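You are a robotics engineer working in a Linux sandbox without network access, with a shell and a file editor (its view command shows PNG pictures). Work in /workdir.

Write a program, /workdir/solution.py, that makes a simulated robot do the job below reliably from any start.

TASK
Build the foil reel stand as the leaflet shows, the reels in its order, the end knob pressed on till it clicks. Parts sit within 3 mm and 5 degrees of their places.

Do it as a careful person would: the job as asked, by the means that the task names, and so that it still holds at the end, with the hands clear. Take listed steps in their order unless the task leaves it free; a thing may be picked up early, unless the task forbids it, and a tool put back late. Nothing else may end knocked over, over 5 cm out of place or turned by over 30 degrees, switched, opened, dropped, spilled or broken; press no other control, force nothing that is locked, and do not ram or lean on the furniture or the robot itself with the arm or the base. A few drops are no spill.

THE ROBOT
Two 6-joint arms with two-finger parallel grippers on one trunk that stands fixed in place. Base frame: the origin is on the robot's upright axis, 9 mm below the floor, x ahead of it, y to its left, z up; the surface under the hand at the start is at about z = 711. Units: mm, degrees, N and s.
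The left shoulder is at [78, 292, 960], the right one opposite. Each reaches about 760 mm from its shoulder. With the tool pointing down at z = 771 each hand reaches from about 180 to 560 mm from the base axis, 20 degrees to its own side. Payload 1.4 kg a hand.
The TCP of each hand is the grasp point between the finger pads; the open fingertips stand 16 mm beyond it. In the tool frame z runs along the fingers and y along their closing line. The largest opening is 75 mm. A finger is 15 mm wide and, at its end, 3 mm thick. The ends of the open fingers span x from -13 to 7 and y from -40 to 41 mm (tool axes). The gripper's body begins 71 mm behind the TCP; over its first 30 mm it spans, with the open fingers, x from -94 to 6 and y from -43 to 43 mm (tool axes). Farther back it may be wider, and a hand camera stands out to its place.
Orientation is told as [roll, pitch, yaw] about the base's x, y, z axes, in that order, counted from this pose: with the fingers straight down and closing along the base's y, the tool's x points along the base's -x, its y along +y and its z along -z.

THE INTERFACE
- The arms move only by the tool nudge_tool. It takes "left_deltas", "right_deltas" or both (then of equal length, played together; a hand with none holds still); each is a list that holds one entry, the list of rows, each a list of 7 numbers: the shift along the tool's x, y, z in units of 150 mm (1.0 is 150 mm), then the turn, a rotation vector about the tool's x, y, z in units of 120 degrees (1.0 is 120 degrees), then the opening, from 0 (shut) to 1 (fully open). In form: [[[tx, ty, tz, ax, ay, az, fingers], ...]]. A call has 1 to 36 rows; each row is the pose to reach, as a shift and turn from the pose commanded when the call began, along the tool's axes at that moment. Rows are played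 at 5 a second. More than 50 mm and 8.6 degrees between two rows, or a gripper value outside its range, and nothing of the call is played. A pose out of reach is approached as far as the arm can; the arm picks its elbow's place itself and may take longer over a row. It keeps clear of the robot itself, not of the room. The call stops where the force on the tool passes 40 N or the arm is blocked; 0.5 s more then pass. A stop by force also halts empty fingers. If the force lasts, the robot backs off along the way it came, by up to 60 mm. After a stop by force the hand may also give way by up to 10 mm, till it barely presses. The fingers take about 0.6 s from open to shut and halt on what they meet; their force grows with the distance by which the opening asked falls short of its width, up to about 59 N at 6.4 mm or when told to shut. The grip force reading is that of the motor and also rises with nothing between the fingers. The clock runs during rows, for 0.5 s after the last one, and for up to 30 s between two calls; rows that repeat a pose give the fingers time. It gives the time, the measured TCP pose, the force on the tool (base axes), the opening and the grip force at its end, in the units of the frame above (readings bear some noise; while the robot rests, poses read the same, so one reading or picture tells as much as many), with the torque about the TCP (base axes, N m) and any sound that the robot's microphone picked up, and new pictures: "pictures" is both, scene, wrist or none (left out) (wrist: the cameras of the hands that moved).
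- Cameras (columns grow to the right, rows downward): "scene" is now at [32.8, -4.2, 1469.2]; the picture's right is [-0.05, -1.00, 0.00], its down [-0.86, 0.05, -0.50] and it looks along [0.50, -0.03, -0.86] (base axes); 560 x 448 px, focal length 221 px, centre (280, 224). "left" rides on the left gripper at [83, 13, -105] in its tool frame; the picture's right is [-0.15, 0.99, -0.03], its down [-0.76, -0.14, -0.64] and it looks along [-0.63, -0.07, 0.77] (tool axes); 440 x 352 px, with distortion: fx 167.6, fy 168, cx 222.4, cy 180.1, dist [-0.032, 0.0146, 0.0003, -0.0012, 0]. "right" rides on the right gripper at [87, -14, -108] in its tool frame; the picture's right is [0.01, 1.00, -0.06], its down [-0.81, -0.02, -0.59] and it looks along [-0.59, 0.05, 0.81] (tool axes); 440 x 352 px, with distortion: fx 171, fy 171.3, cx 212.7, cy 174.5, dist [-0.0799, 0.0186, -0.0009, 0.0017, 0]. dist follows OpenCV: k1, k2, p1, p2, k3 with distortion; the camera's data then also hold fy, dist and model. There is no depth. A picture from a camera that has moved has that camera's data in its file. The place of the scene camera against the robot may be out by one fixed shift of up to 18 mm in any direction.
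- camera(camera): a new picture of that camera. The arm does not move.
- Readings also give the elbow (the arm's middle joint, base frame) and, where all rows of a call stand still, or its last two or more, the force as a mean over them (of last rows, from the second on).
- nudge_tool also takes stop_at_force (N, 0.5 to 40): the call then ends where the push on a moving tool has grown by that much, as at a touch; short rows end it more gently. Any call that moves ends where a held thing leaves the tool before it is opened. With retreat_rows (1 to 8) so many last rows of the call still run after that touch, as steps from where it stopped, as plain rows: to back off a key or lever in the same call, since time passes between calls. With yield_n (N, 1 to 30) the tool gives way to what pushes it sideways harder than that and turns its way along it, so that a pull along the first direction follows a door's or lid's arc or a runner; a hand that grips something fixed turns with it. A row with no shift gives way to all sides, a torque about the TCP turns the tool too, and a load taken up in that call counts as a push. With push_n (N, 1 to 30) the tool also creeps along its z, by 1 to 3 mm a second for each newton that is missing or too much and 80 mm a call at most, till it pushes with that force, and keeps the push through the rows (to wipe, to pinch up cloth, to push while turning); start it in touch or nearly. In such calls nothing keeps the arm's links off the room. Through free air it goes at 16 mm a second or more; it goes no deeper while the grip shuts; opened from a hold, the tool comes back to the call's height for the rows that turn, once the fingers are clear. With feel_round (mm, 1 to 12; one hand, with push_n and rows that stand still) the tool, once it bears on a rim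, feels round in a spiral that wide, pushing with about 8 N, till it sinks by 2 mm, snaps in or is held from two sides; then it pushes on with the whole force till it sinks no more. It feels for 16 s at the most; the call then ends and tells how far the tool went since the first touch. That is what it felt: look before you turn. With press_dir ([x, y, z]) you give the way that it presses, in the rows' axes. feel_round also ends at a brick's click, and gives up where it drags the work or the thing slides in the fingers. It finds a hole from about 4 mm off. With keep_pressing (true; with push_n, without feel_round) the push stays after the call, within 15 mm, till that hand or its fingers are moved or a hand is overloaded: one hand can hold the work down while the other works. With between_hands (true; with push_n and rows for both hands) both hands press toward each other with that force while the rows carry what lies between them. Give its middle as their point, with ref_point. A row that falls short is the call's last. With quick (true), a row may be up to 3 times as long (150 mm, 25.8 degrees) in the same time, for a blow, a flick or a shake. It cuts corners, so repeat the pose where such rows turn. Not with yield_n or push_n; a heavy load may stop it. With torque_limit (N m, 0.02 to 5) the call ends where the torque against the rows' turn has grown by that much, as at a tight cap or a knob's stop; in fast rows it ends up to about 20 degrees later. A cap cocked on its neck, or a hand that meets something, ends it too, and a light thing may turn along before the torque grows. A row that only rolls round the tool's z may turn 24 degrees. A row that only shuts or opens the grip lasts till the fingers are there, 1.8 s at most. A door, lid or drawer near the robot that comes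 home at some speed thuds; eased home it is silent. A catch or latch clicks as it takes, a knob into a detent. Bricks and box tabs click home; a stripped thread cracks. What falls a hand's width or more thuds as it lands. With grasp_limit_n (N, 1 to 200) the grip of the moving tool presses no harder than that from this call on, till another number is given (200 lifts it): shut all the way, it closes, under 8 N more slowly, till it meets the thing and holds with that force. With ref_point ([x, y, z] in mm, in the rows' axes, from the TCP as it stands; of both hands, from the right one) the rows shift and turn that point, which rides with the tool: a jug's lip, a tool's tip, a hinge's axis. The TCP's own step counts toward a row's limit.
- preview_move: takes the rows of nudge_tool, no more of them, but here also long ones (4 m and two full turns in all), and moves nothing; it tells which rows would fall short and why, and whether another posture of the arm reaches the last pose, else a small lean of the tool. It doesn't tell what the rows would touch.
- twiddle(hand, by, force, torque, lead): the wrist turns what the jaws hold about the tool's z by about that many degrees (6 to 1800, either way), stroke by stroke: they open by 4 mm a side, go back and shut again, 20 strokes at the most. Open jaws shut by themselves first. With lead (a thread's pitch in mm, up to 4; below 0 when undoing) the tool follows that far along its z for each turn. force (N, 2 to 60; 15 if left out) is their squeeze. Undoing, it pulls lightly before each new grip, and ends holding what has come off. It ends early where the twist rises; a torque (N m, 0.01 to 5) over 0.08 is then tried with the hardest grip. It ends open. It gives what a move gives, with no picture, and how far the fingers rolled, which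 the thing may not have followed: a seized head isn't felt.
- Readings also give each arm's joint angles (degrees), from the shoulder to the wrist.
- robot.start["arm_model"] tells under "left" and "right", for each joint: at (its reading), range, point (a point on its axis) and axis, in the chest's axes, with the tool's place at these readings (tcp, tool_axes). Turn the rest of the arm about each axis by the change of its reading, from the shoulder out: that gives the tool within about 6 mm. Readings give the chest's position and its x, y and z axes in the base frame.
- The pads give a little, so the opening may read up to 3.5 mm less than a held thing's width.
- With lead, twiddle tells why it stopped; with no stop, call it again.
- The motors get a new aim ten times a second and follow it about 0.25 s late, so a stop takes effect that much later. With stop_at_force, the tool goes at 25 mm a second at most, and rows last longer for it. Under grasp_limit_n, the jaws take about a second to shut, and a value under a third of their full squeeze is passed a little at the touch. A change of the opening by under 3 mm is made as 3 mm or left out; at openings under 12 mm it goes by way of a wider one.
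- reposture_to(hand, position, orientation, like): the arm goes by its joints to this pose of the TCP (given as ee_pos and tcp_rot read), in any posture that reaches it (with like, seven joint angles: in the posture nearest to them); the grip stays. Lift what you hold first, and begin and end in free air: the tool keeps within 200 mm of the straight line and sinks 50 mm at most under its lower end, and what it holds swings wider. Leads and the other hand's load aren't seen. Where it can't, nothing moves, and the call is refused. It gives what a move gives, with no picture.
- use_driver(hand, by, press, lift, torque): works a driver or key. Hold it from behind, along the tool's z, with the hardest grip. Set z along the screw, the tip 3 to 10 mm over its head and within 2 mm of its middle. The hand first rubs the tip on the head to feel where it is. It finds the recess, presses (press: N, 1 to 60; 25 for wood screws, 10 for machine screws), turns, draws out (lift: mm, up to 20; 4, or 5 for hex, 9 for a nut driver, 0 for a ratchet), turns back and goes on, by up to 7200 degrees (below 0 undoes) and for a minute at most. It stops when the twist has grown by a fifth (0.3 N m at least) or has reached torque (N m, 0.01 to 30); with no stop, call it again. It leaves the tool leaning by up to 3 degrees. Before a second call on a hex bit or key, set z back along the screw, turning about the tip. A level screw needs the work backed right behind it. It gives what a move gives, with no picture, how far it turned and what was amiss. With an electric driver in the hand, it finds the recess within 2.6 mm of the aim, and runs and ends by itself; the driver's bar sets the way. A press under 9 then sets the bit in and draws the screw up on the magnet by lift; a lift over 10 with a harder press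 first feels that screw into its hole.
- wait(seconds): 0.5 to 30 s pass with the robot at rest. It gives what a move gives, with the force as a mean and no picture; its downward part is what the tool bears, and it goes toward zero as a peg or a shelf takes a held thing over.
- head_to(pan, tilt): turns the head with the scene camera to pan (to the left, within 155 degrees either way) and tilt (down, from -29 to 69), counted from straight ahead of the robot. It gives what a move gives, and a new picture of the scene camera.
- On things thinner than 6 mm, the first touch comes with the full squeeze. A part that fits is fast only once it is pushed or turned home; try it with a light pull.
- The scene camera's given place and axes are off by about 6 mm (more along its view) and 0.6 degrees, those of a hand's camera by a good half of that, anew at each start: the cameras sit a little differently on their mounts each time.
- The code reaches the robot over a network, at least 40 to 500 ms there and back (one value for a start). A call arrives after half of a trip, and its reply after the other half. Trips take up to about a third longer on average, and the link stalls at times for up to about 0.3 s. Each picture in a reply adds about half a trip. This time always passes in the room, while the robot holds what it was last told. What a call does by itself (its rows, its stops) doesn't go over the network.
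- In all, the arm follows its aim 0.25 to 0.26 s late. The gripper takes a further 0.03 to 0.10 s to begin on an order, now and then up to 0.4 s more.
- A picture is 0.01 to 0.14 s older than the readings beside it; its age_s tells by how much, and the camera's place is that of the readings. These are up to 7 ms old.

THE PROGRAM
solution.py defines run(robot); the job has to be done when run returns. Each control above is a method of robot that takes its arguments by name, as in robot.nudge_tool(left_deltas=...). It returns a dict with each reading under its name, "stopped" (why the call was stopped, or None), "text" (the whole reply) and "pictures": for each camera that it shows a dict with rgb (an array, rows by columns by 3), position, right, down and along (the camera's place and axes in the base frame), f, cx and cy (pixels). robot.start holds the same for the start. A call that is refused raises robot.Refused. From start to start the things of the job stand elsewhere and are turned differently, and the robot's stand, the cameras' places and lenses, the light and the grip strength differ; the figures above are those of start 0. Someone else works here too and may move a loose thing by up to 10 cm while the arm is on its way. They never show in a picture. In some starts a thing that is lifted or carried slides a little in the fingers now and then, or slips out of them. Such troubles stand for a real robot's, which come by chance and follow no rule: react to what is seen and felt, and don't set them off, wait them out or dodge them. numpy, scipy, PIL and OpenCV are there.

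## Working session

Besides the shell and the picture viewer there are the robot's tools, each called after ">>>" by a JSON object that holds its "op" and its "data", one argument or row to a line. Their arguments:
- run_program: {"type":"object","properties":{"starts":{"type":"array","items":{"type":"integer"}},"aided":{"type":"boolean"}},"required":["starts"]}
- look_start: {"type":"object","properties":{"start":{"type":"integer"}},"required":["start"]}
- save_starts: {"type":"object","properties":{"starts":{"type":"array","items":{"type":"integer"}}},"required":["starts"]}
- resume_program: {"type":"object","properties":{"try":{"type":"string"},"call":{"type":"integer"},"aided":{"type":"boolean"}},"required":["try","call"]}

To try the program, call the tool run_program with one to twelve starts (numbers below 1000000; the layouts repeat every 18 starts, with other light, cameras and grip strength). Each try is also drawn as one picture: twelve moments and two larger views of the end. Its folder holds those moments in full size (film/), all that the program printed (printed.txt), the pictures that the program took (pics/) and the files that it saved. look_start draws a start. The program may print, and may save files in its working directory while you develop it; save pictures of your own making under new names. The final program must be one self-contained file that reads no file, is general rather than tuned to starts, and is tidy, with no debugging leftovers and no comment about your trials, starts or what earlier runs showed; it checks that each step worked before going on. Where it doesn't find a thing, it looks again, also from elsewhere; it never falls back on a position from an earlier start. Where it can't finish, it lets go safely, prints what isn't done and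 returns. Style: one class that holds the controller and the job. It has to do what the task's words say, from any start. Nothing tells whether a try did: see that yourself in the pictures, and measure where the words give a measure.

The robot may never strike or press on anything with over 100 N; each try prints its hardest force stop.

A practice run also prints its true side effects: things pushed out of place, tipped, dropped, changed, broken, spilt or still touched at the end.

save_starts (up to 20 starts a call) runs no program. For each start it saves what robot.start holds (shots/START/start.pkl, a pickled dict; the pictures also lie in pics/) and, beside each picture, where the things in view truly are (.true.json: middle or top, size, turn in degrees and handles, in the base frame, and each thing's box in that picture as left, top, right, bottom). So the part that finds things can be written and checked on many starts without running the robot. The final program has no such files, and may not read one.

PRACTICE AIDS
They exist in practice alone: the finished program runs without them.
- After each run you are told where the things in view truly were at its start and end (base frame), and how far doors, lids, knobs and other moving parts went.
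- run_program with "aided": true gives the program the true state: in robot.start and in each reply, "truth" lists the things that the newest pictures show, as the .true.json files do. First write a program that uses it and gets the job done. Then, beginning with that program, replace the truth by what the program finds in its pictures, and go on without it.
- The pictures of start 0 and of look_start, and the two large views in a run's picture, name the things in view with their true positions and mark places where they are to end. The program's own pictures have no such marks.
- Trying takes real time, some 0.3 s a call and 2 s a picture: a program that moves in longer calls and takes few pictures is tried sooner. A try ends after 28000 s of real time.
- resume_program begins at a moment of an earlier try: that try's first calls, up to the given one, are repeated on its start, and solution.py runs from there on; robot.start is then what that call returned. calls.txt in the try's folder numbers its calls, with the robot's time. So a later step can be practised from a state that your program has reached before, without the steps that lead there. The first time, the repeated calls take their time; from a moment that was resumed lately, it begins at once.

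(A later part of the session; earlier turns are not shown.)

```bash
cd /workdir; cat > solution.py <<'EOF'
import numpy as np, pickle, time, os
from scipy.spatial.transform import Rotation as Rot
R0=np.diag([-1.,1,-1])
def rpy(r,p,y): return Rot.from_euler('xyz',[r,p,y],degrees=True).as_matrix()@R0
class C:
    def __init__(s,robot):
        s.r=robot; s.last=robot.start; s.log=[]
        s.cmd={h:(np.array(s.last[h+'_ee_pos']),rpy(*s.last[h+'_tcp_rot'])) for h in('left','right')}
        s.g={'left':1.,'right':1.}
    def move(s,h,p,R,g=None,pics='none',**k):
        p0,Q=s.cmd[h]; p=np.array(p,float)
        if g is not None: s.g[h]=g
        d=Q.T@(p-p0); rv=Rot.from_matrix(Q.T@R).as_rotvec(degrees=True)
        n=int(max(np.linalg.norm(d)/30,np.linalg.norm(rv)/7,1))+1
        rows=[[*(d*i/n/150),*(rv*i/n/120),s.g[h]] for i in list(range(1,n+1))+[n,n]]
        s.last=s.r.nudge_tool(**{h+'_deltas':[rows]},pictures=pics,**k)
        s.cmd[h]=(p,R); s.log.append(s.last)
        print('>>',h,p,'->',s.last[h+'_ee_pos'],s.last[h+'_tcp_rot'],s.last['stopped'],s.last[h+'_force'],s.last[h+'_joint angles'])
def run(robot):
    c=C(robot)
    print(dir(robot))
    c.move('left',[300,350,950],rpy(0,0,0))
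    print(c.last['text'])
    c.move('right',[300,-380,950],rpy(0,0,0),pics='scene')
    print(c.last['text'], c.last.keys())
    for y in (10,-130,-260):
        c.move('right',[560,y,960],rpy(0,-15,0),pics='wrist')
        c.move('right',[610,y,950],rpy(0,-15,0),pics='wrist')
        c.move('right',[550,y,810],rpy(0,-15,0),pics='wrist')
    print(c.last['text'])
    c.move('right',[500,-60,800],rpy(0,0,10),pics='wrist')
    c.move('right',[500,-60,790],rpy(0,30,10),pics='wrist')
    c.move('right',[500,-80,790],rpy(0,0,100),pics='wrist')
    c.move('right',[420,-330,800],rpy(0,20,74),pics='wrist')
    c.move('right',[290,-280,770],rpy(0,20,0),pics='wrist')
    c.move('right',[290,-200,750],rpy(0,0,0),pics='wrist')
    c.move('right',[300,-77,750],rpy(0,0,0),pics='wrist')
    c.move('right',[283,-77,750],rpy(0,-10,90),pics='wrist')
    c.move('right',[283,-120,730],rpy(0,-30,90),pics='wrist')
    c.move('right',[300,-380,950],rpy(0,0,0))
    c.move('left',[320,150,810],rpy(0,0,0),pics='wrist')
    c.move('left',[312,290,800],rpy(0,-20,-90),pics='wrist')
    c.move('left',[467,290,800],rpy(0,-30,-90),pics='wrist')
    c.move('left',[467,290,880],rpy(0,-30,-90))
    c.move('left',[400,170,880],rpy(0,-30,0))
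    c.move('left',[400,170,800],rpy(0,-30,0),pics='wrist')
    c.move('left',[467,170,880],rpy(0,30,0),pics='both')
    pickle.dump(c.log,open('log.pkl','wb'))
EOF
```

```text
(no output)
```

>>> {"op": "run_program", "data": {
  "starts": [17],
  "aided": true
}}

```text
start 17: the program ran to its end; ended at 60 s after 28 calls; force stops 0; side effects: none; picture: runs/003_start17/film.png
truly, at the start (base frame, mm): reel stand base middle [499.0, -58.0, 707.0], turned -80.0 degrees; stand cheek middle [466.0, 203.0, 750.0], turned -90.0 degrees; stand cheek middle [468.0, 136.0, 750.0], turned -92.0 degrees; copper foil reel middle [312.0, 118.0, 726.0], turned -114.0 degrees; silver foil reel middle [311.0, 242.0, 726.0], turned 85.0 degrees; red foil reel middle [312.0, 56.0, 726.0], turned -114.0 degrees; dark foil reel middle [311.0, 180.0, 726.0], turned -118.0 degrees; steel spindle middle [285.0, -280.0, 713.0], turned -1.0 degrees; top bar middle [417.0, -330.0, 701.0], turned -16.0 degrees; blue end knob middle [283.0, -77.0, 709.0], turned -90.0 degrees; leaflet middle [692.0, -127.0, 834.0], turned -92.0 degrees
truly, at the end (base frame, mm): reel stand base middle [499.0, -58.0, 707.0], turned -80.0 degrees; stand cheek middle [466.0, 203.0, 750.0], turned -90.0 degrees; stand cheek middle [468.0, 136.0, 750.0], turned -92.0 degrees; copper foil reel middle [312.0, 118.0, 726.0], turned -114.0 degrees; silver foil reel middle [311.0, 242.0, 726.0], turned 85.0 degrees; red foil reel middle [312.0, 56.0, 726.0], turned -114.0 degrees; dark foil reel middle [311.0, 180.0, 726.0], turned -118.0 degrees; steel spindle middle [285.0, -280.0, 713.0], turned -1.0 degrees; top bar middle [417.0, -330.0, 701.0], turned -16.0 degrees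; blue end knob middle [283.0, -77.0, 709.0], turned -90.0 degrees; leaflet middle [692.0, -127.0, 834.0], turned -92.0 degrees
out the tool's z of: [130.0, -110.0]
chest position: [0.0, -0.0, 960.0]
chest axes: [[1.0, 0.0, 0.0], [0.0, 1.0, 0.0], [0.0, 0.0, 1.0]]
head pan, tilt: [-4.1, 63.2]
>> right [500. -60. 800.] -> [372.2, -165.9, 815.6] [0.9, 2.6, 10.5] None [-3.7, -1.5, -0.6] [21.2, 35.2, 0.0, 97.5, 49.7, 88.6, 10.7]
>> right [500. -60. 790.] -> [384.3, -160.5, 796.4] [0.2, 26.2, 10.6] None [-4.8, -0.9, 1.0] [20.1, 64.1, 0.0, 58.8, 83.0, 85.6, 8.6]
>> right [500. -80. 790.] -> [369.5, -190.0, 797.1] [2.8, 0.9, 99.1] None [3.8, 2.0, -1.6] [26.9, 29.7, 0.0, 111.3, 41.9, 90.0, -72.1]
>> right [ 420. -330.  800.] -> [289.7, -432.2, 809.5] [3.3, 18.9, 74.6] None [2.2, 0.4, -1.2] [-9.2, 18.3, 0.0, 132.5, 34.7, 108.4, -82.3]
>> right [ 290. -280.  770.] -> [183.1, -398.0, 792.2] [-0.6, 21.1, 11.5] None [0.8, 1.4, 1.0] [-18.9, 20.2, 0.0, 138.2, 39.7, 101.1, -28.8]
>> right [ 290. -200.  750.] -> [181.7, -395.6, 792.0] [-0.2, 21.1, 11.1] None [2.0, 0.5, 0.8] [-18.9, 20.2, 0.0, 138.4, 39.8, 100.5, -28.3]
>> right [300. -77. 750.] -> [181.7, -395.5, 792.0] [-0.2, 21.0, 11.1] None [1.3, 1.1, 0.2] [-18.9, 20.2, 0.0, 138.4, 39.8, 100.5, -28.3]
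>> right [283. -77. 750.] -> [181.7, -395.5, 792.0] [-0.2, 21.0, 11.1] None [1.3, 0.4, -0.1] [-18.9, 20.2, 0.0, 138.4, 39.8, 100.5, -28.3]
>> right [ 283. -120.  730.] -> [181.7, -395.5, 792.0] [-0.2, 21.0, 11.1] None [1.3, -0.3, -0.9] [-18.9, 20.2, 0.0, 138.4, 39.8, 100.5, -28.3]
>> right [ 300. -380.  950.] -> [181.7, -395.5, 792.0] [-0.2, 21.0, 11.1] None [1.3, 0.2, -0.2] [-18.9, 20.2, 0.0, 138.4, 39.8, 100.5, -28.3]
>> left [320. 150. 810.] -> [311.3, 159.7, 812.8] [1.1, 0.9, -0.4] None [-3.2, 1.7, 0.2] [25.8, 24.2, 0.0, 115.6, 41.4, 90.6, 25.4]
>> left [312. 290. 800.] -> [319.7, 292.3, 797.7] [0.5, -18.8, -89.4] None [2.7, -0.6, -2.2] [-0.9, 12.2, 0.0, 135.4, 32.0, 71.2, -90.1]
>> left [467. 290. 800.] -> [468.6, 288.8, 804.2] [1.3, -28.7, -90.5] None [-3.3, -1.9, 0.4] [-4.2, 38.9, 0.0, 93.2, 48.9, 61.3, -94.6]
>> left [467. 290. 880.] -> [464.9, 288.6, 866.6] [-1.7, -29.0, -89.0] None [-1.0, -0.8, -1.2] [-4.3, 35.2, 0.0, 84.3, 64.2, 61.2, -94.7]
>> left [400. 170. 880.] -> [403.0, 168.7, 875.2] [-0.6, -29.5, -0.7] None [2.9, -0.2, -0.4] [23.3, 10.0, 0.0, 120.4, 21.8, 100.3, 19.8]
>> left [400. 170. 800.] -> [400.8, 169.1, 807.3] [-0.8, -29.8, -0.3] None [-0.1, 1.3, 0.8] [23.4, 18.4, 0.0, 128.3, 5.3, 100.5, 20.3]
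>> left [467. 170. 880.] -> [454.8, 168.5, 860.1] [0.7, 10.1, 0.5] None [-6.8, 1.7, -0.8] [15.9, 59.1, 0.0, 46.1, 84.7, 87.8, 16.1]
```

```bash
cd /workdir; head -c 9000 runs/003_start17/printed.txt; cat runs/003_start17/calls.txt | cut -c1-200; ls runs/003_start17 runs/003_start17/pics
```

```text
['Refused', '__class__', '__copy__', '__deepcopy__', '__delattr__', '__dict__', '__dir__', '__doc__', '__eq__', '__firstlineno__', '__format__', '__ge__', '__getattr__', '__getattribute__', '__getstate__', '__gt__', '__hash__', '__init__', '__init_subclass__', '__le__', '__lt__', '__module__', '__ne__', '__new__', '__reduce__', '__reduce_ex__', '__repr__', '__setattr__', '__sizeof__', '__static_attributes__', '__str__', '__subclasshook__', '__weakref__', '_answer', '_n', 'start']
>> left [300. 350. 950.] -> [298.4, 349.6, 949.7] [0.9, 1.7, 0.5] None [3.5, 0.3, 0.4] [-9.3, 5.1, 0.0, 106.5, 69.9, 91.2, -8.8]
time: 2.2
left_ee_pos: [298.4, 349.6, 949.7]
left_tcp_rot: [0.9, 1.7, 0.5]
left_force: [3.5, 0.3, 0.4]
left_mean force: [3.32, -0.01, 1.2]
left_ft_torque: [0.08, 0.08, 0.05]
left_finger_gap: 75.0
left_gripper_force: 0.1
left_joint angles: [-9.3, 5.1, 0.0, 106.5, 69.9, 91.2, -8.8]
left_elbow: [103.0, 306.9, 1223.1]
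right_ee_pos: [312.6, -108.3, 981.6]
right_tcp_rot: [1.3, 0.4, 0.7]
right_force: [-0.1, 0.2, -0.7]
right_mean force: [0.34, 0.02, 0.09]
right_ft_torque: [-0.03, 0.02, 0.01]
right_finger_gap: 75.0
right_gripper_force: 0.1
right_joint angles: [32.3, 17.6, 0.0, 83.9, 78.2, 88.7, 31.7]
right_elbow: [143.8, -247.0, 1212.0]
left joints allow a turn about the tool's z of: [110.0, -130.0]
chest position: [0.0, -0.0, 960.0]
chest axes: [[1.0, 0.0, 0.0], [0.0, 1.0, 0.0], [0.0, 0.0, 1.0]]
head pan, tilt: [-4.1, 63.2]
>> right [ 300. -380.  950.] -> [299.4, -376.4, 953.7] [0.3, 0.0, -0.5] None [1.9, 0.6, 1.9] [-15.3, 5.1, 0.0, 105.2, 69.8, 89.8, -14.8]
time: 5.2
left_ee_pos: [298.5, 349.5, 949.7]
left_tcp_rot: [0.8, 1.7, 0.3]
left_force: [3.1, 0.7, 0.4]
left_mean force: [3.4, -0.44, 0.4]
left_ft_torque: [0.04, 0.09, 0.04]
left_finger_gap: 75.0
left_gripper_force: 0.2
left_joint angles: [-9.3, 5.1, 0.0, 106.5, 69.9, 91.1, -9.0]
left_elbow: [103.0, 306.9, 1223.1]
right_ee_pos: [299.4, -376.4, 953.7]
right_tcp_rot: [0.3, 0.0, -0.5]
right_force: [1.9, 0.6, 1.9]
right_mean force: [1.77, -0.17, 1.05]
right_ft_torque: [0.02, 0.02, -0.03]
right_finger_gap: 75.0
right_gripper_force: 0.0
right_joint angles: [-15.3, 5.1, 0.0, 105.2, 69.8, 89.8, -14.8]
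right_elbow: [101.9, -311.0, 1223.0]
right joints allow a turn about the tool's z of: [140.0, -100.0]
chest position: [0.0, -0.0, 960.0]
chest axes: [[1.0, 0.0, 0.0], [0.0, 1.0, 0.0], [0.0, 0.0, 1.0]]
head pan, tilt: [-4.1, 63.2] dict_keys(['stopped', 'text', 'time', 'left_ee_pos', 'left_tcp_rot', 'left_force', 'left_mean force', 'left_ft_torque', 'left_finger_gap', 'left_gripper_force', 'left_joint angles', 'left_elbow', 'right_ee_pos', 'right_tcp_rot', 'right_force', 'right_mean force', 'right_ft_torque', 'right_finger_gap', 'right_gripper_force', 'right_joint angles', 'right_elbow', "right joints allow a turn about the tool's z of", 'chest position', 'chest axes', 'head pan, tilt', 'truth', 'pictures'])
>> right [560.  10. 960.] -> [508.1, -84.5, 964.9] [3.5, -15.9, 0.0] None [-3.0, -1.1, -1.4] [24.8, 55.2, 0.0, 26.0, 82.9, 93.4, 23.8]
>> right [610.  10. 950.] -> [509.7, -85.6, 965.2] [3.5, -16.2, -0.2] None [-6.0, -2.3, -2.4] [24.6, 55.3, 0.0, 25.7, 82.8, 93.5, 23.8]
>> right [550.  10. 810.] -> [420.1, -99.4, 809.4] [0.0, -8.8, 0.1] None [5.1, 2.4, -0.1] [27.9, 40.2, 0.0, 88.9, 43.1, 94.1, 27.6]
>> right [ 560. -130.  960.] -> [442.6, -237.3, 954.0] [-1.2, -9.8, -0.6] None [-0.6, -0.2, -1.5] [9.5, 26.8, 0.0, 76.4, 67.4, 92.9, 10.0]
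>> right [ 610. -130.  950.] -> [491.6, -235.7, 959.4] [-0.8, -12.2, -0.4] None [-5.5, -0.9, -2.2] [8.6, 37.0, 0.0, 59.4, 71.7, 92.7, 8.8]
>> right [ 550. -130.  810.] -> [420.9, -242.2, 812.1] [-1.2, -9.4, -0.1] None [4.9, -0.3, -0.8] [9.2, 30.7, 0.0, 104.3, 35.9, 92.7, 9.2]
>> right [ 560. -260.  960.] -> [442.0, -366.3, 966.4] [-0.9, -11.3, -0.6] None [-2.5, 1.2, -1.6] [-9.2, 24.8, 0.0, 76.4, 67.4, 89.2, -8.5]
>> right [ 610. -260.  950.] -> [489.7, -371.1, 958.9] [-1.0, -12.1, -0.3] None [-5.8, 0.8, -2.2] [-8.9, 36.6, 0.0, 60.0, 71.2, 89.2, -8.4]
>> right [ 550. -260.  810.] -> [418.5, -365.6, 810.7] [-0.5, -9.0, -0.4] None [4.0, 0.4, -0.8] [-9.7, 30.8, 0.0, 104.5, 35.8, 89.1, -9.2]
time: 24.0
left_ee_pos: [298.5, 349.6, 949.7]
left_tcp_rot: [0.8, 1.7, 0.4]
left_force: [3.3, -0.4, 1.4]
left_mean force: [3.24, -0.37, 1.08]
left_ft_torque: [0.07, 0.05, 0.05]
left_finger_gap: 75.0
left_gripper_force: 0.0
left_joint angles: [-9.4, 5.0, 0.0, 106.5, 69.9, 91.1, -9.0]
left_elbow: [103.0, 306.9, 1223.1]
right_ee_pos: [418.5, -365.6, 810.7]
right_tcp_rot: [-0.5, -9.0, -0.4]
right_force: [4.0, 0.4, -0.8]
right_mean force: [3.79, 0.18, -0.9]
right_ft_torque: [-0.03, 0.05, -0.05]
right_finger_gap: 75.0
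right_gripper_force: 0.0
right_joint angles: [-9.7, 30.8, 0.0, 104.5, 35.8, 89.1, -9.2]
right_elbow: [213.0, -325.9, 1187.0]
right joints allow a turn about the tool's z of: [130.0, -110.0]
chest position: [0.0, -0.0, 960.0]
chest axes: [[1.0, 0.0, 0.0], [0.0, 1.0, 0.0], [0.0, 0.0, 1.0]]
head pan, tilt: [-4.1, 63.2]
>> right [500. -60. 800.] -> [372.2, -165.9, 815.6] [0.9, 2.6, 10.5] None [-3.7, -1.5, -0.6] [21.2, 35.2, 0.0, 97.5, 49.7, 88.6, 10.7]
>> right [500. -60. 790.] -> [384.3, -160.5, 796.4] [0.2, 26.2, 10.6] None [-4.8, -0.9, 1.0] [20.1, 64.1, 0.0, 58.8, 83.0, 85.6, 8.6]
>> right [500. -80. 790.] -> [369.5, -190.0, 797.1] [2.8, 0.9, 99.1] None [3.8, 2.0, -1.6] [26.9, 29.7, 0.0, 111.3, 41.9, 90.0, -72.1]
>> right [ 420. -330.  800.] -> [289.7, -432.2, 809.5] [3.3, 18.9, 74.6] None [2.2, 0.4, -1.2] [-9.2, 18.3, 0.0, 132.5, 34.7, 108.4, -82.3]
>> right [ 290. -280.  770.] -> [183.1, -398.0, 792.2] [-0.6, 21.1, 11.5] None [0.8, 1.4, 1.0] [-18.9, 20.2, 0.0, 138.2, 39.7, 101.1, -28.8]
>> right [ 290. -200.  750.] -> [181.7, -395.6, 792.0] [-0.2, 21.1, 11.1] None [2.0, 0.5, 0.8] [-18.9, 20.2, 0.0, 138.4, 39.8, 100.5, -28.3]
>> right [300. -77. 750.] -> [181.7, -395.5, 792.0] [-0.2, 21.0, 11.1] None [1.3, 1.1, 0.2] [-18.9, 20.2, 0.0, 138.4, 39.8, 100.5, -28.3]
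>> right [283. -77. 750.] -> [181.7, -395.5, 792.0] [-0.2, 21.0, 11.1] None [1.3, 0.4, -0.1] [-18.9, 20.2, 0.0, 138.4, 39.8, 100.5, -28.3]
>> right [ 283. -120.  730.] -> [181.7, -395.5, 792.0] [-0.2, 21.0, 11.1] None [1.3, -0.3, -0.9] [-18.9, 20.2, 0.0, 138.4, 39.8, 100.5, -28.3]
>> right [ 300. -380.  950.] -> [181.7, -395.5, 792.0] [-0.2, 21.0, 11.1] None [1.3, 0.2, -0.2] [-18.9, 20.2, 0.0, 138.4, 39.8, 100.5, -28.3]
>> left [320. 150. 810.] -> [311.3, 159.7, 812.8] [1.1, 0.9, -0.4] None [-3.2, 1.7, 0.2] [25.8, 24.2, 0.0, 115.6, 41.4, 90.6, 25.4]
>> left [312. 290. 800.] -> [319.7, 292.3, 797.7] [0.5, -18.8, -89.4] None [2.7, -0.6, -2.2] [-0.9, 12.2, 0.0, 135.4, 32.0, 71.2, -90.1]
>> left [467. 290. 800.] -> [468.6, 288.8, 804.2] [1.3, -28.7, -90.5] None [-3.3, -1.9, 0.4] [-4.2, 38.9, 0.0, 93.2, 48.9, 61.3, -94.6]
>> left [467. 290. 880.] -> [464.9, 288.6, 866.6] [-1.7, -29.0, -89.0] None [-1.0, -0.8, -1.2] [-4.3, 35.2, 0.0, 84.3, 64.2, 61.2, -94.7]
>> left [400. 170. 880.] -> [403.0, 168.7, 875.2] [-0.6, -29.5, -0.7] None [2.9, -0.2, -0.4] [23.3, 10.0, 0.0, 120.4, 21.8, 100.3, 19.8]
>> left [400. 170. 800.] -> [400.8, 169.1, 807.3] [-0.8, -29.8, -0.3] None [-0.1, 1.3, 0.8] [23.4, 18.4, 0.0, 128.3, 5.3, 100.5, 20.3]
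>> left [467. 170. 880.] -> [454.8, 168.5, 860.1] [0.7, 10.1, 0.5] None [-6.8, 1.7, -0.8] [15.9, 59.1, 0.0, 46.1, 84.7, 87.8, 16.1]
1 2.2 s nudge_tool
2 5.2 s nudge_tool
3 8.4 s nudge_tool
4 9.2 s nudge_tool
5 11.6 s nudge_tool
6 14.1 s nudge_tool
7 15.5 s nudge_tool
8 17.8 s nudge_tool
9 20.2 s nudge_tool
10 21.8 s nudge_tool
11 24.0 s nudge_tool
12 26.5 s nudge_tool
13 28.6 s nudge_tool
14 32.5 s nudge_tool
15 35.3 s nudge_tool
16 38.0 s nudge_tool
17 38.9 s nudge_tool
18 39.7 s nudge_tool
19 40.6 s nudge_tool
20 41.5 s nudge_tool
21 42.4 s nudge_tool
22 45.2 s nudge_tool
23 49.1 s nudge_tool
24 51.4 s nudge_tool
25 53.0 s nudge_tool
26 56.6 s nudge_tool
27 58.2 s nudge_tool
28 60.3 s nudge_tool
runs/003_start17:
calls.txt
film
film.png
log.pkl
pics
printed.txt
solution.py

runs/003_start17/pics:
000_left.json
000_left.png
000_right.json
000_right.png
000_scene.json
000_scene.png
002_scene.json
002_scene.png
003_right.json
003_right.png
004_right.json
004_right.png
005_right.json
005_right.png
007_right.json
007_right.png
008_right.json
008_right.png
009_right.json
009_right.png
011_right.json
011_right.png
012_right.json
012_right.png
013_right.json
013_right.png
015_right.json
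015_right.png
016_right.json
016_right.png
017_right.json
017_right.png
019_right.json
019_right.png
020_right.json
020_right.png
022_right.json
022_right.png
023_right.json
023_right.png
024_right.json
024_right.png
025_right.json
025_right.png
027_left.json
027_left.png
029_left.json
029_left.png
030_left.json
030_left.png
035_left.json
035_left.png
036_left.json
036_left.png
036_scene.json
036_scene.png
```

View /workdir/runs/003_start17/film.png

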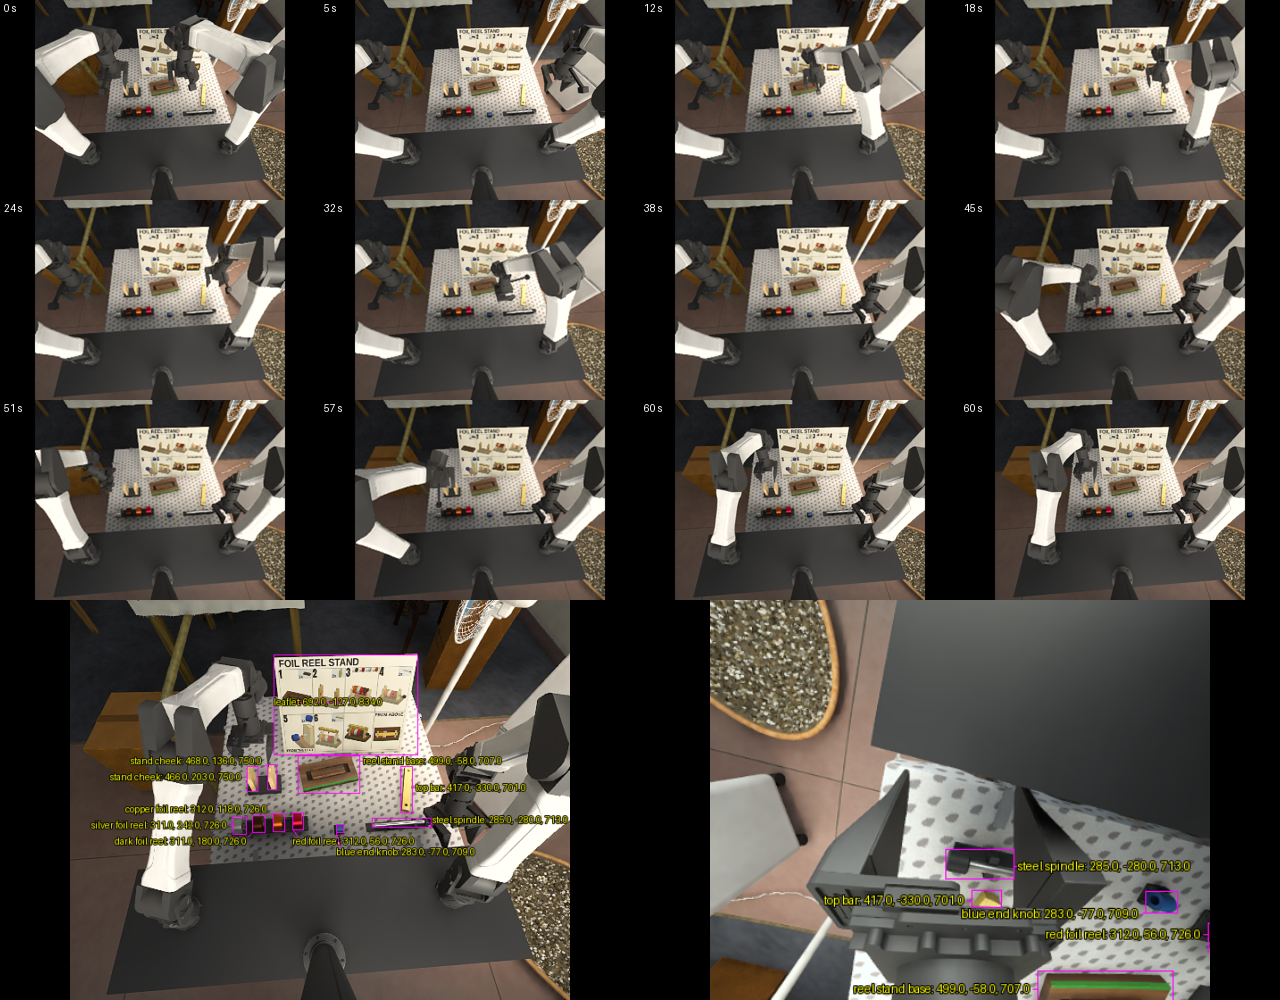

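```bash
cd /workdir; cat > mont.py <<'EOF'
import sys,cv2,numpy as np,os
# mont.py out cols scale [rot] files...
out,cols,sc=sys.argv[1],int(sys.argv[2]),float(sys.argv[3]); fs=sys.argv[4:]
ims=[]
for f in fs:
    crop=None
    if ':' in f: f,c=f.split(':'); crop=[int(a) for a in c.split(',')]
    im=cv2.imread(f)
    if crop: im=im[crop[1]:crop[3],crop[0]:crop[2]]
    if ('left' in f or 'right' in f) and not os.environ.get('NOROT'): im=im[::-1,::-1]
    im=cv2.resize(im,None,fx=sc,fy=sc,interpolation=cv2.INTER_CUBIC if sc>1 else cv2.INTER_AREA)
    cv2.putText(im,os.path.basename(f)[:-4],(4,14),0,.5,(0,255,255),1)
    ims.append(im)
H=max(i.shape[0] for i in ims);W=max(i.shape[1] for i in ims)
ims=[cv2.copyMakeBorder(i,0,H-i.shape[0],0,W-i.shape[1],0) for i in ims]
while len(ims)%cols: ims.append(np.zeros_like(ims[0]))
cv2.imwrite(out,np.vstack([np.hstack(ims[i:i+cols]) for i in range(0,len(ims),cols)]))
EOF
P=runs/003_start17/pics; python3 mont.py tmp/a.png 2 2 $P/002_scene.png:130,70,440,310 $P/004_right.png $P/029_left.png $P/030_left.png;  python3 mont.py tmp/b.png 1 7 $P/002_scene.png:220,55,400,180
```

```text
(no output)
```

View /workdir/tmp/a.png

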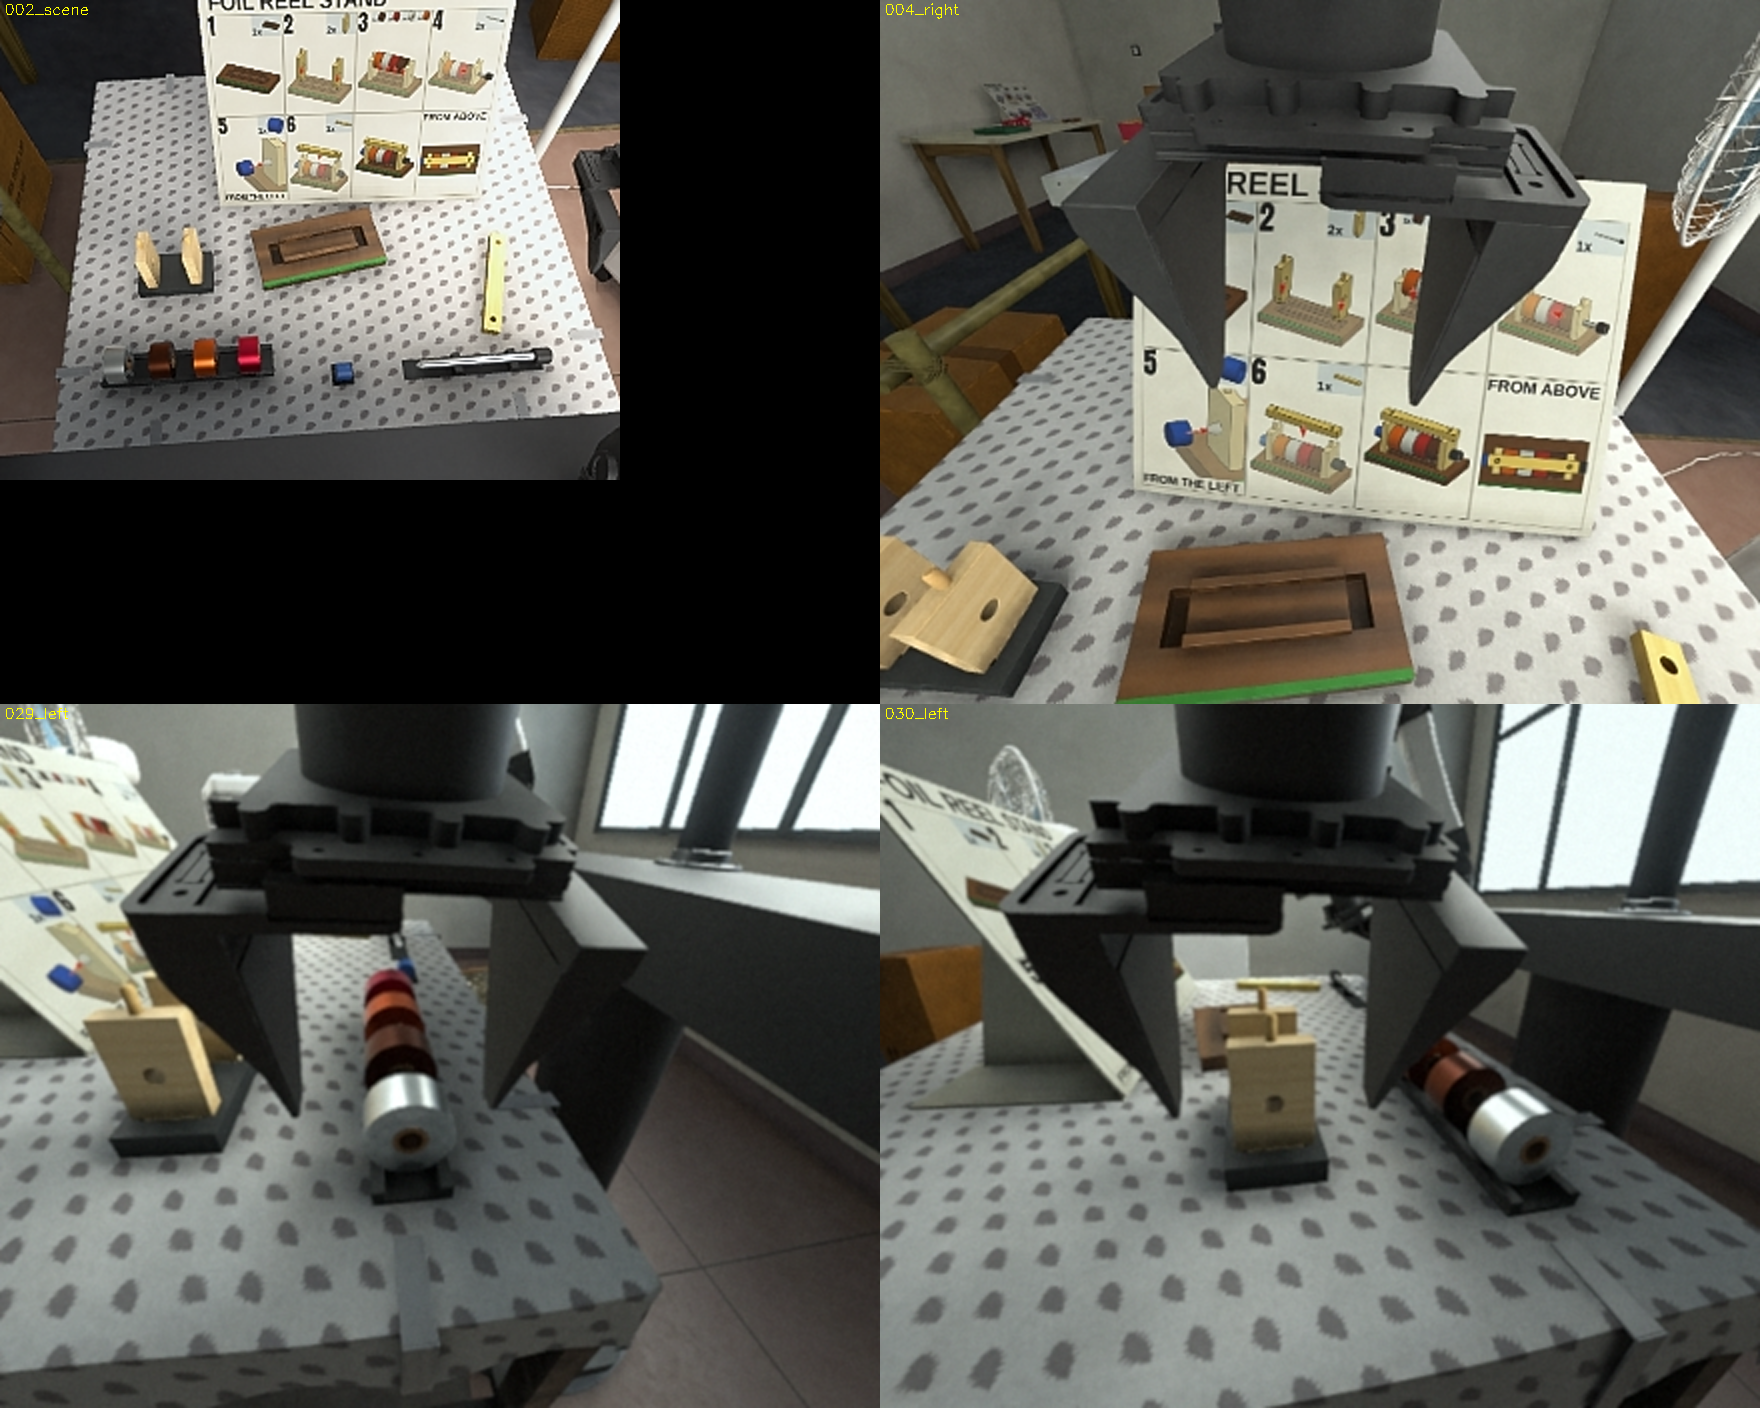

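View /workdir/tmp/b.png

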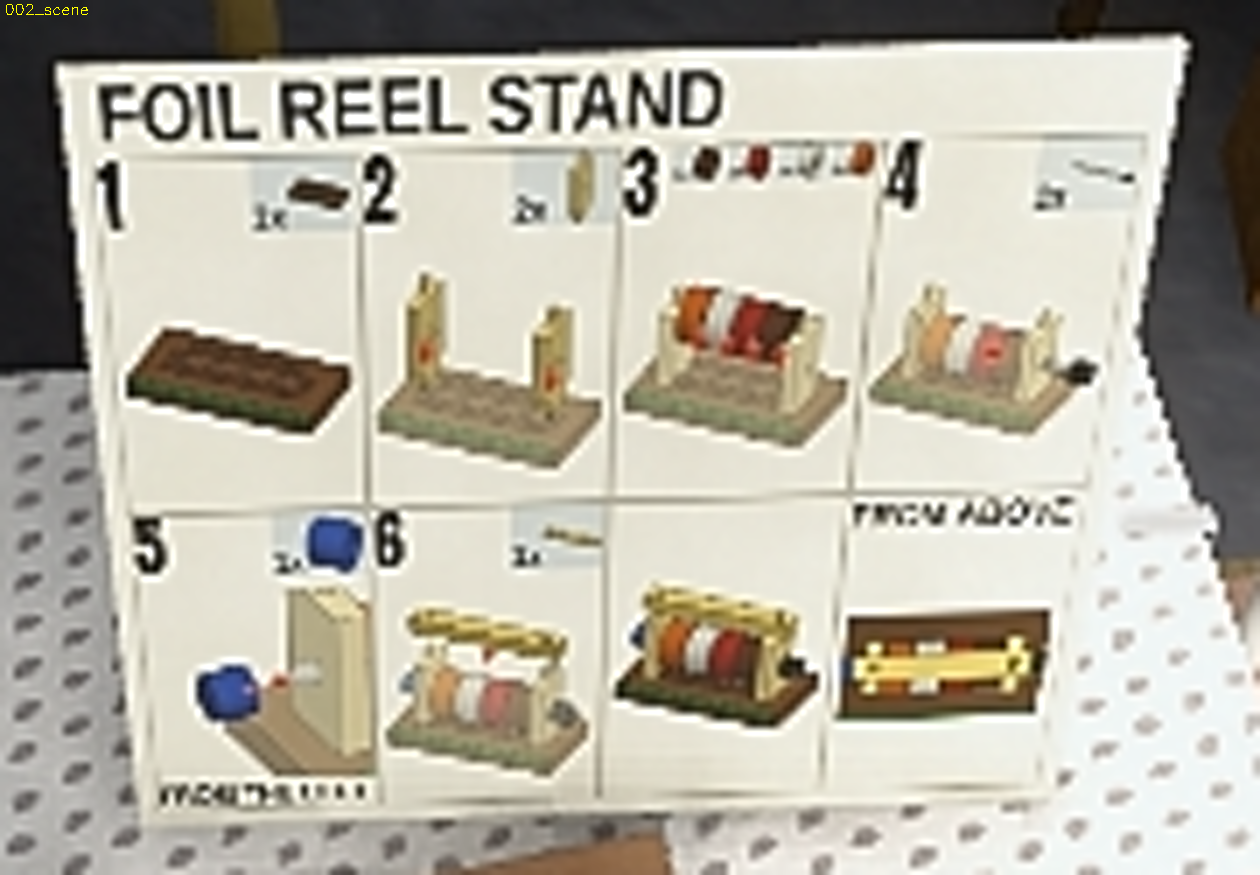

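```bash
cd /workdir; mkdir -p src; cat > src/kin.py <<'EOF'
import numpy as np
import cv2
from scipy.spatial.transform import Rotation

SIDE = {'left': 1.0, 'right': -1.0}
X, Y, Z = np.eye(3)
DOWN = np.diag([-1.0, 1.0, -1.0])


def unit(v):
    return v / np.linalg.norm(v, axis=-1, keepdims=True)


def turn(vector):
    """Rotation matrix of a rotation vector in degrees."""
    return cv2.Rodrigues(np.radians(np.asarray(vector, float)))[0]


def turn_of(matrix):
    """Rotation vector, in degrees, of a rotation matrix."""
    return Rotation.from_matrix(matrix[:3, :3]).as_rotvec(degrees=True)


def pose(place=(0, 0, 0), axes=None):
    result = np.eye(4)
    result[:3, 3] = place
    if axes is not None:
        result[:3, :3] = axes
    return result


def inverse(frame):
    return pose(-frame[:3, :3].T @ frame[:3, 3], frame[:3, :3].T)


def carry(frame, points):
    return np.asarray(points, float) @ frame[:3, :3].T + frame[:3, 3]


def tool_axes(roll, pitch, yaw):
    return turn(Z * yaw) @ turn(Y * pitch) @ turn(X * roll) @ DOWN

EOF
cat > tmp/k.py <<'EOF'
import sys,pickle; sys.path.insert(0,'src')
from kin import *
np.set_printoptions(precision=2,suppress=True,linewidth=160)
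for s in (0,1,5,17):
  d=pickle.load(open(f'shots/{s}/start.pkl','rb'))
  for h in SIDE:
    m=d['arm_model'][h]; idx=[0,1,3,4,5,6]
    ax=unit(np.array(m['axis'])[idx]); pt=np.array(m['point'])[idx]; at=np.array(m['at'])[idx]
    q=np.array([0,0,90,90,90,0.]); T=np.eye(4); out=[]
    for i in range(6):
        out.append(np.r_[carry(T,pt[i]),T[:3,:3]@ax[i]])
        R=turn(ax[i]*(q[i]-at[i])); T=T@pose(pt[i]-R@pt[i],R)
    T=T@pose(m['tcp'],np.array(m['tool_axes']).T)
    print(s,h,d['chest position'],d['pictures']['scene']['position'],d['pictures']['scene']['f'],d['pictures'][h]['f']); 
    if s<2: print(np.array(out)); 
    print(T[:3].ravel())
EOF
python3 tmp/k.py
```

```text
0 left [0.0, 0.0, 960.1] [  32.8   -4.2 1469.2] 221.0 167.6
[[ 60.   300.   -40.9    0.     0.    -1.  ]
 [ 79.97 299.99   0.     0.     1.     0.  ]
 [ 80.   300.03 264.05   0.     1.    -0.  ]
 [325.01 299.96 324.     0.     1.    -0.  ]
 [364.52 299.95 249.97   1.    -0.    -0.  ]
 [325.   300.01 214.7    0.    -0.     1.  ]]
[ -1.     0.    -0.   281.     0.     1.     0.   299.99   0.     0.    -1.    83.69]
0 right [0.0, 0.0, 960.1] [  32.8   -4.2 1469.2] 221.0 171.0
[[  60.   -300.    -40.9     0.      0.      1.  ]
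 [  80.05 -299.97    0.     -0.      1.      0.  ]
 [  79.96 -299.95  264.02   -0.      1.      0.  ]
 [ 325.04 -300.01  323.95   -0.      1.      0.  ]
 [ 364.5  -300.01  249.97   -1.     -0.     -0.  ]
 [ 325.   -299.98  214.74   -0.     -0.     -1.  ]]
[  -1.      0.     -0.    281.05    0.      1.     -0.   -300.03   -0.     -0.     -1.     83.69]
1 left [-0.1, -0.0, 960.0] [  22.2  -26.2 1464.2] 257.3 165.7
[[ 60.   300.   -40.9    0.     0.    -1.  ]
 [ 79.98 300.     0.    -0.     1.     0.  ]
 [ 80.04 299.95 264.05  -0.     1.     0.  ]
 [325.02 299.98 323.98  -0.     1.    -0.  ]
 [364.54 300.04 250.     1.     0.    -0.  ]
 [324.99 299.99 214.65   0.    -0.     1.  ]]
[ -1.    -0.    -0.   280.95  -0.     1.     0.   300.01   0.     0.    -1.    83.7 ]
1 right [-0.1, -0.0, 960.0] [  22.2  -26.2 1464.2] 257.3 157.1
[[  60.   -300.    -40.9     0.      0.      1.  ]
 [  80.   -300.01    0.     -0.      1.      0.  ]
 [  80.01 -299.98  264.     -0.      1.     -0.  ]
 [ 324.97 -299.97  323.97   -0.      1.     -0.  ]
 [ 364.53 -299.97  249.99   -1.     -0.     -0.  ]
 [ 324.97 -299.96  214.67    0.      0.     -1.  ]]
[  -1.      0.      0.    281.04    0.      1.      0.   -299.92    0.      0.     -1.     83.68]
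5 left [0.1, -0.1, 960.1] [  36.2   -4.4 1472.4] 211.8 211.7
[ -1.     0.     0.   280.99   0.     1.    -0.   300.03  -0.    -0.    -1.    83.71]
5 right [0.1, -0.1, 960.1] [  36.2   -4.4 1472.4] 211.8 163.0
[  -1.     -0.     -0.    280.95   -0.      1.      0.   -300.01    0.      0.     -1.     83.66]
17 left [0.0, -0.0, 960.0] [  27.5   -5.3 1464.6] 271.7 177.6
[ -1.    -0.     0.   281.02  -0.     1.    -0.   299.98  -0.    -0.    -1.    83.71]
17 right [0.0, -0.0, 960.0] [  27.5   -5.3 1464.6] 271.7 191.8
[  -1.      0.     -0.    281.      0.      1.      0.   -299.99    0.      0.     -1.     83.71]
```

```bash
cd /workdir; cat >> src/kin.py <<'EOF'

# The arm: six joints, the fixed third reading left out.
SHOULDER_Z = 960.0
WRIST_TO_TCP = np.array([44.0, 0.0, 166.3])
LOW = np.array([-148.0, -88, 2, -88, 2, -118])
HIGH = np.array([173.0, 118, 175, 88, 178, 118])


def chain(hand, q):
    """Joint points, joint axes and the tool's pose at the joint angles q."""
    side = SIDE[hand]
    axes = np.array([-side * Z, Y, Y, Y, side * X, side * Z])
    links = ([20.0, 0, 0], [0, 0, 264.0], [245.0, 0, 60], [0, 0, -74.0], [0.0, 0, 0], DOWN @ WRIST_TO_TCP)
    place, rot = np.array([60.0, 300 * side, SHOULDER_Z]), np.eye(3)
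    points, directions = [], []
    for axis, link, angle in zip(axes, links, q - np.array([0, 0, 90, 90, 90, 0])):
        points.append(place)
        directions.append(rot @ axis)
        rot = rot @ turn(axis * angle)
        place = place + rot @ link
    return np.array(points), np.array(directions), pose(place, rot @ DOWN)


def forward(hand, q):
    return chain(hand, q)[2]


def jacobian(hand, q):
    """Shift of the TCP (mm) and turn of the tool (degrees) for each degree of each joint."""
    points, axes, tool = chain(hand, q)
    return np.vstack([np.radians(np.cross(axes, tool[:3, 3] - points)).T, axes.T])


def joints_for(hand, tool):
    """Joint angles that give this tool pose, or None where the arm is too short."""
    side = SIDE[hand]
    wrist = tool[:3, 3] - tool[:3, :3] @ WRIST_TO_TCP - [60.0, 300 * side, SHOULDER_Z]
    azimuth = np.degrees(np.arctan2(wrist[1], wrist[0]))
    m = turn(-Z * azimuth) @ tool[:3, :3] @ DOWN
    pitch, lean, roll = np.arctan2(m[0, 2], m[2, 2]), -np.arcsin(np.clip(m[1, 2], -1, 1)), np.arctan2(m[1, 0], m[1, 1])
    out, up = np.hypot(wrist[0], wrist[1]) - 20 + 74 * np.sin(pitch), wrist[2] + 74 * np.cos(pitch)
    span, upper, fore = np.hypot(out, up), 264.0, np.hypot(245, 60)
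    if not 30 < span < upper + fore:
        return None
    shoulder = np.arctan2(out, up) - np.arccos((span ** 2 + upper ** 2 - fore ** 2) / (2 * span * upper))
    elbow = np.arccos((span ** 2 - upper ** 2 - fore ** 2) / (2 * upper * fore)) + np.arctan2(60, 245)
    rest = [shoulder, elbow, pitch + np.pi - shoulder - elbow, np.pi / 2 + side * lean, side * roll]
    return np.r_[-side * azimuth, np.degrees(rest)]

EOF
cat > tmp/k.py <<'EOF'
import sys,pickle; sys.path.insert(0,'src')
from kin import *
np.set_printoptions(precision=2,suppress=True,linewidth=160)
for d in pickle.load(open('runs/003_start17/log.pkl','rb'))[::5]:
  for h in SIDE:
    q=np.delete(d[h+'_joint angles'],2); T=pose(d[h+'_ee_pos'],tool_axes(*d[h+'_tcp_rot']))
    print(h,joints_for(h,T)-q,forward(h,q)[:3,3]-T[:3,3])
EOF
python3 tmp/k.py
cat > tmp/exp.py <<'EOF'
import pickle,time
np.set_printoptions(precision=2,suppress=True,linewidth=160)
class C:
    def __init__(s,robot):
        s.r=robot; s.last=robot.start; s.log=[s.last]
        s.cmd={h:s.read(h) for h in SIDE}
        s.g={'left':1.,'right':1.}
    def read(s,h): return pose(s.last[h+'_ee_pos'],tool_axes(*s.last[h+'_tcp_rot']))
    def q(s,h): return np.delete(s.last[h+'_joint angles'],2)
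    def rep(s,h,p,o):
        s.last=s.r.reposture_to(hand=h,position=p,orientation=o); s.cmd[h]=pose(p,tool_axes(*o)); s.note(h)
    def note(s,h):
        s.last['cmd']=dict(s.cmd); s.last['h']=h; s.log.append(s.last)
        print(len(s.log)-1,h,s.cmd[h][:3,3],s.read(h)[:3,3]-s.cmd[h][:3,3],s.q(h)-joints_for(h,s.cmd[h]),s.last['stopped'],s.last[h+'_force'])
    def play(s,h,Ts,pics='none',**k):
        I=inverse(s.cmd[h]); rows=[[*((I@T)[:3,3]/150),*(turn_of(I@T)/120),s.g[h]] for T in Ts]
        s.last=s.r.nudge_tool(**{h+'_deltas':[rows]},pictures=pics,**k); s.cmd[h]=Ts[-1]; s.note(h)
    def move(s,h,p,o,g=None,pics='none',**k):
        T=pose(p,tool_axes(*o)); T0=s.cmd[h]
        if g is not None: s.g[h]=g
        d=T[:3,3]-T0[:3,3]; rv=turn_of(inverse(T0)@T)
        n=int(max(np.linalg.norm(d)/30,np.linalg.norm(rv)/7,1))+1
        Ts=[pose(T0[:3,3]+d*i/n,T0[:3,:3]@turn(rv*i/n)) for i in list(range(1,n+1))+[n,n]]
        for t in Ts:
            q=joints_for(h,t)
            if q is None or (q<LOW+6).any() or (q>HIGH-6).any() or q[2]<30: print('SKIP',p,o,q); return
        s.play(h,Ts,pics,**k)
EOF
cat src/kin.py tmp/exp.py > solution.py; cat >> solution.py <<'EOF'
def run(robot):
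    c=C(robot)
    c.rep('left',[300,350,930],[0,-10,0]); print(c.last['text'])
    c.rep('right',[300,-380,930],[0,-10,0])
    r=robot.preview_move(right_deltas=[[[0,0,0,0,0,0,1]]]); print(r)
    r=robot.preview_move(right_deltas=[[[-1,0,0,0,0,0,1],[-3,0,0,0,0,0,1]]]); print(r)
    r=robot.preview_move(right_deltas=[[[0,0,1,0,0,0,1],[1,0,1,0,0,0,1]]]); print(r)
    W=dict(pics='wrist'); h='right'
    c.move(h,[450,-160,830],(0,-10,60),**W)
    c.move(h,[500,-70,745],(0,-10,10),**W)
    c.move(h,[515,-120,735],(0,0,10),**W)
    c.move(h,[520,-130,735],(0,-10,100),**W)
    c.move(h,[520,-130,730],(0,-35,100),**W)
    c.move(h,[490,-10,745],(0,-10,100),**W)
    c.move(h,[470,60,770],(0,-35,90),**W)
    c.move(h,[468,110,770],(0,-35,90),**W)
    c.move(h,[470,-60,800],(0,-35,90))
    c.move(h,[380,-320,745],(0,10,-16),**W)
    c.move(h,[420,-330,745],(0,0,74),**W)
    c.move(h,[320,-280,770],(0,0,0),**W)
    c.move(h,[320,-200,750],(0,0,0),**W)
    c.move(h,[320,-360,750],(0,0,0),**W)
    c.move(h,[320,-77,750],(0,0,0),**W)
    c.move(h,[283,-57,745],(0,-10,90),**W)
    c.move(h,[283,-57,725],(0,-35,90),**W)
    c.move(h,[312,-20,750],(0,-35,90))
    c.move(h,[312,50,745],(0,-35,90),**W)
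    c.move(h,[312,-20,780],(0,-35,90))
    c.move(h,[400,-200,800],(0,-10,0),**W)
    c.move(h,[400,-200,800],(0,-10,0),g=.5,**W)
    c.move(h,[400,-200,800],(0,-10,0),g=0,**W)
    q0=joints_for(h,c.cmd[h])
    for d in [.3,.6,.9,1.2,1.5,1.8,2.1,2.4,3,4,5,4.5,4,3.5,3,2.5,2,1.5,1,.5,0]:
        c.play(h,[forward(h,q0+d*np.array([1,1,-1,1,1,1]))]*2)
    for i in range(3):
        c.last=robot.wait(seconds=2); c.note(h)
    c.move(h,[400,-200,730],(0,-10,0))
    for z in range(720,655,-8):
        c.move(h,[400,-200,z],(0,-10,0))
        if c.last['stopped'] or c.last[h+'_force'][2]>28: break
    print(c.last['text'])
    c.move(h,[400,-200,760],(0,-10,0))
    c.move(h,[400,-200,670],(0,-10,0),stop_at_force=6); print(c.last['text'])
    c.move(h,[400,-200,760],(0,-10,0))
    pickle.dump(c.log,open('log.pkl','wb'))
EOF
```

```text
left [-0.07 -0.03  0.03  0.04 -0.05 -0.07] [ 0.35 -0.16 -0.05]
right [ 0.03  0.03 -0.03 -0.04 -0.02 -0.06] [-0.13 -0.28  0.07]
left [ 0.01  0.1  -0.    0.06 -0.04 -0.09] [0.22 0.13 0.32]
right [-0.07 -0.06  0.05 -0.03 -0.02 -0.11] [-0.    0.53 -0.21]
left [-0.01  0.1  -0.01  0.06 -0.04 -0.  ] [0.22 0.13 0.32]
right [-0.   -0.06  0.08 -0.08 -0.06  0.01] [-0.02 -0.16 -0.09]
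left [-0.01  0.1  -0.01  0.06 -0.04 -0.  ] [0.22 0.13 0.32]
right [-0.07  0.08 -0.05 -0.03 -0.06 -0.01] [-0.13  0.07  0.26]
left [-0.01  0.1  -0.01  0.06 -0.04 -0.  ] [0.22 0.13 0.32]
right [-0.02 -0.08  0.05 -0.08  0.01 -0.06] [-0.14  0.17  0.01]
left [ 0.01  0.03 -0.08  0.07  0.05  0.09] [-0.2   0.07 -0.17]
right [-0.02 -0.08  0.05 -0.08  0.01 -0.06] [-0.14  0.17  0.01]
```

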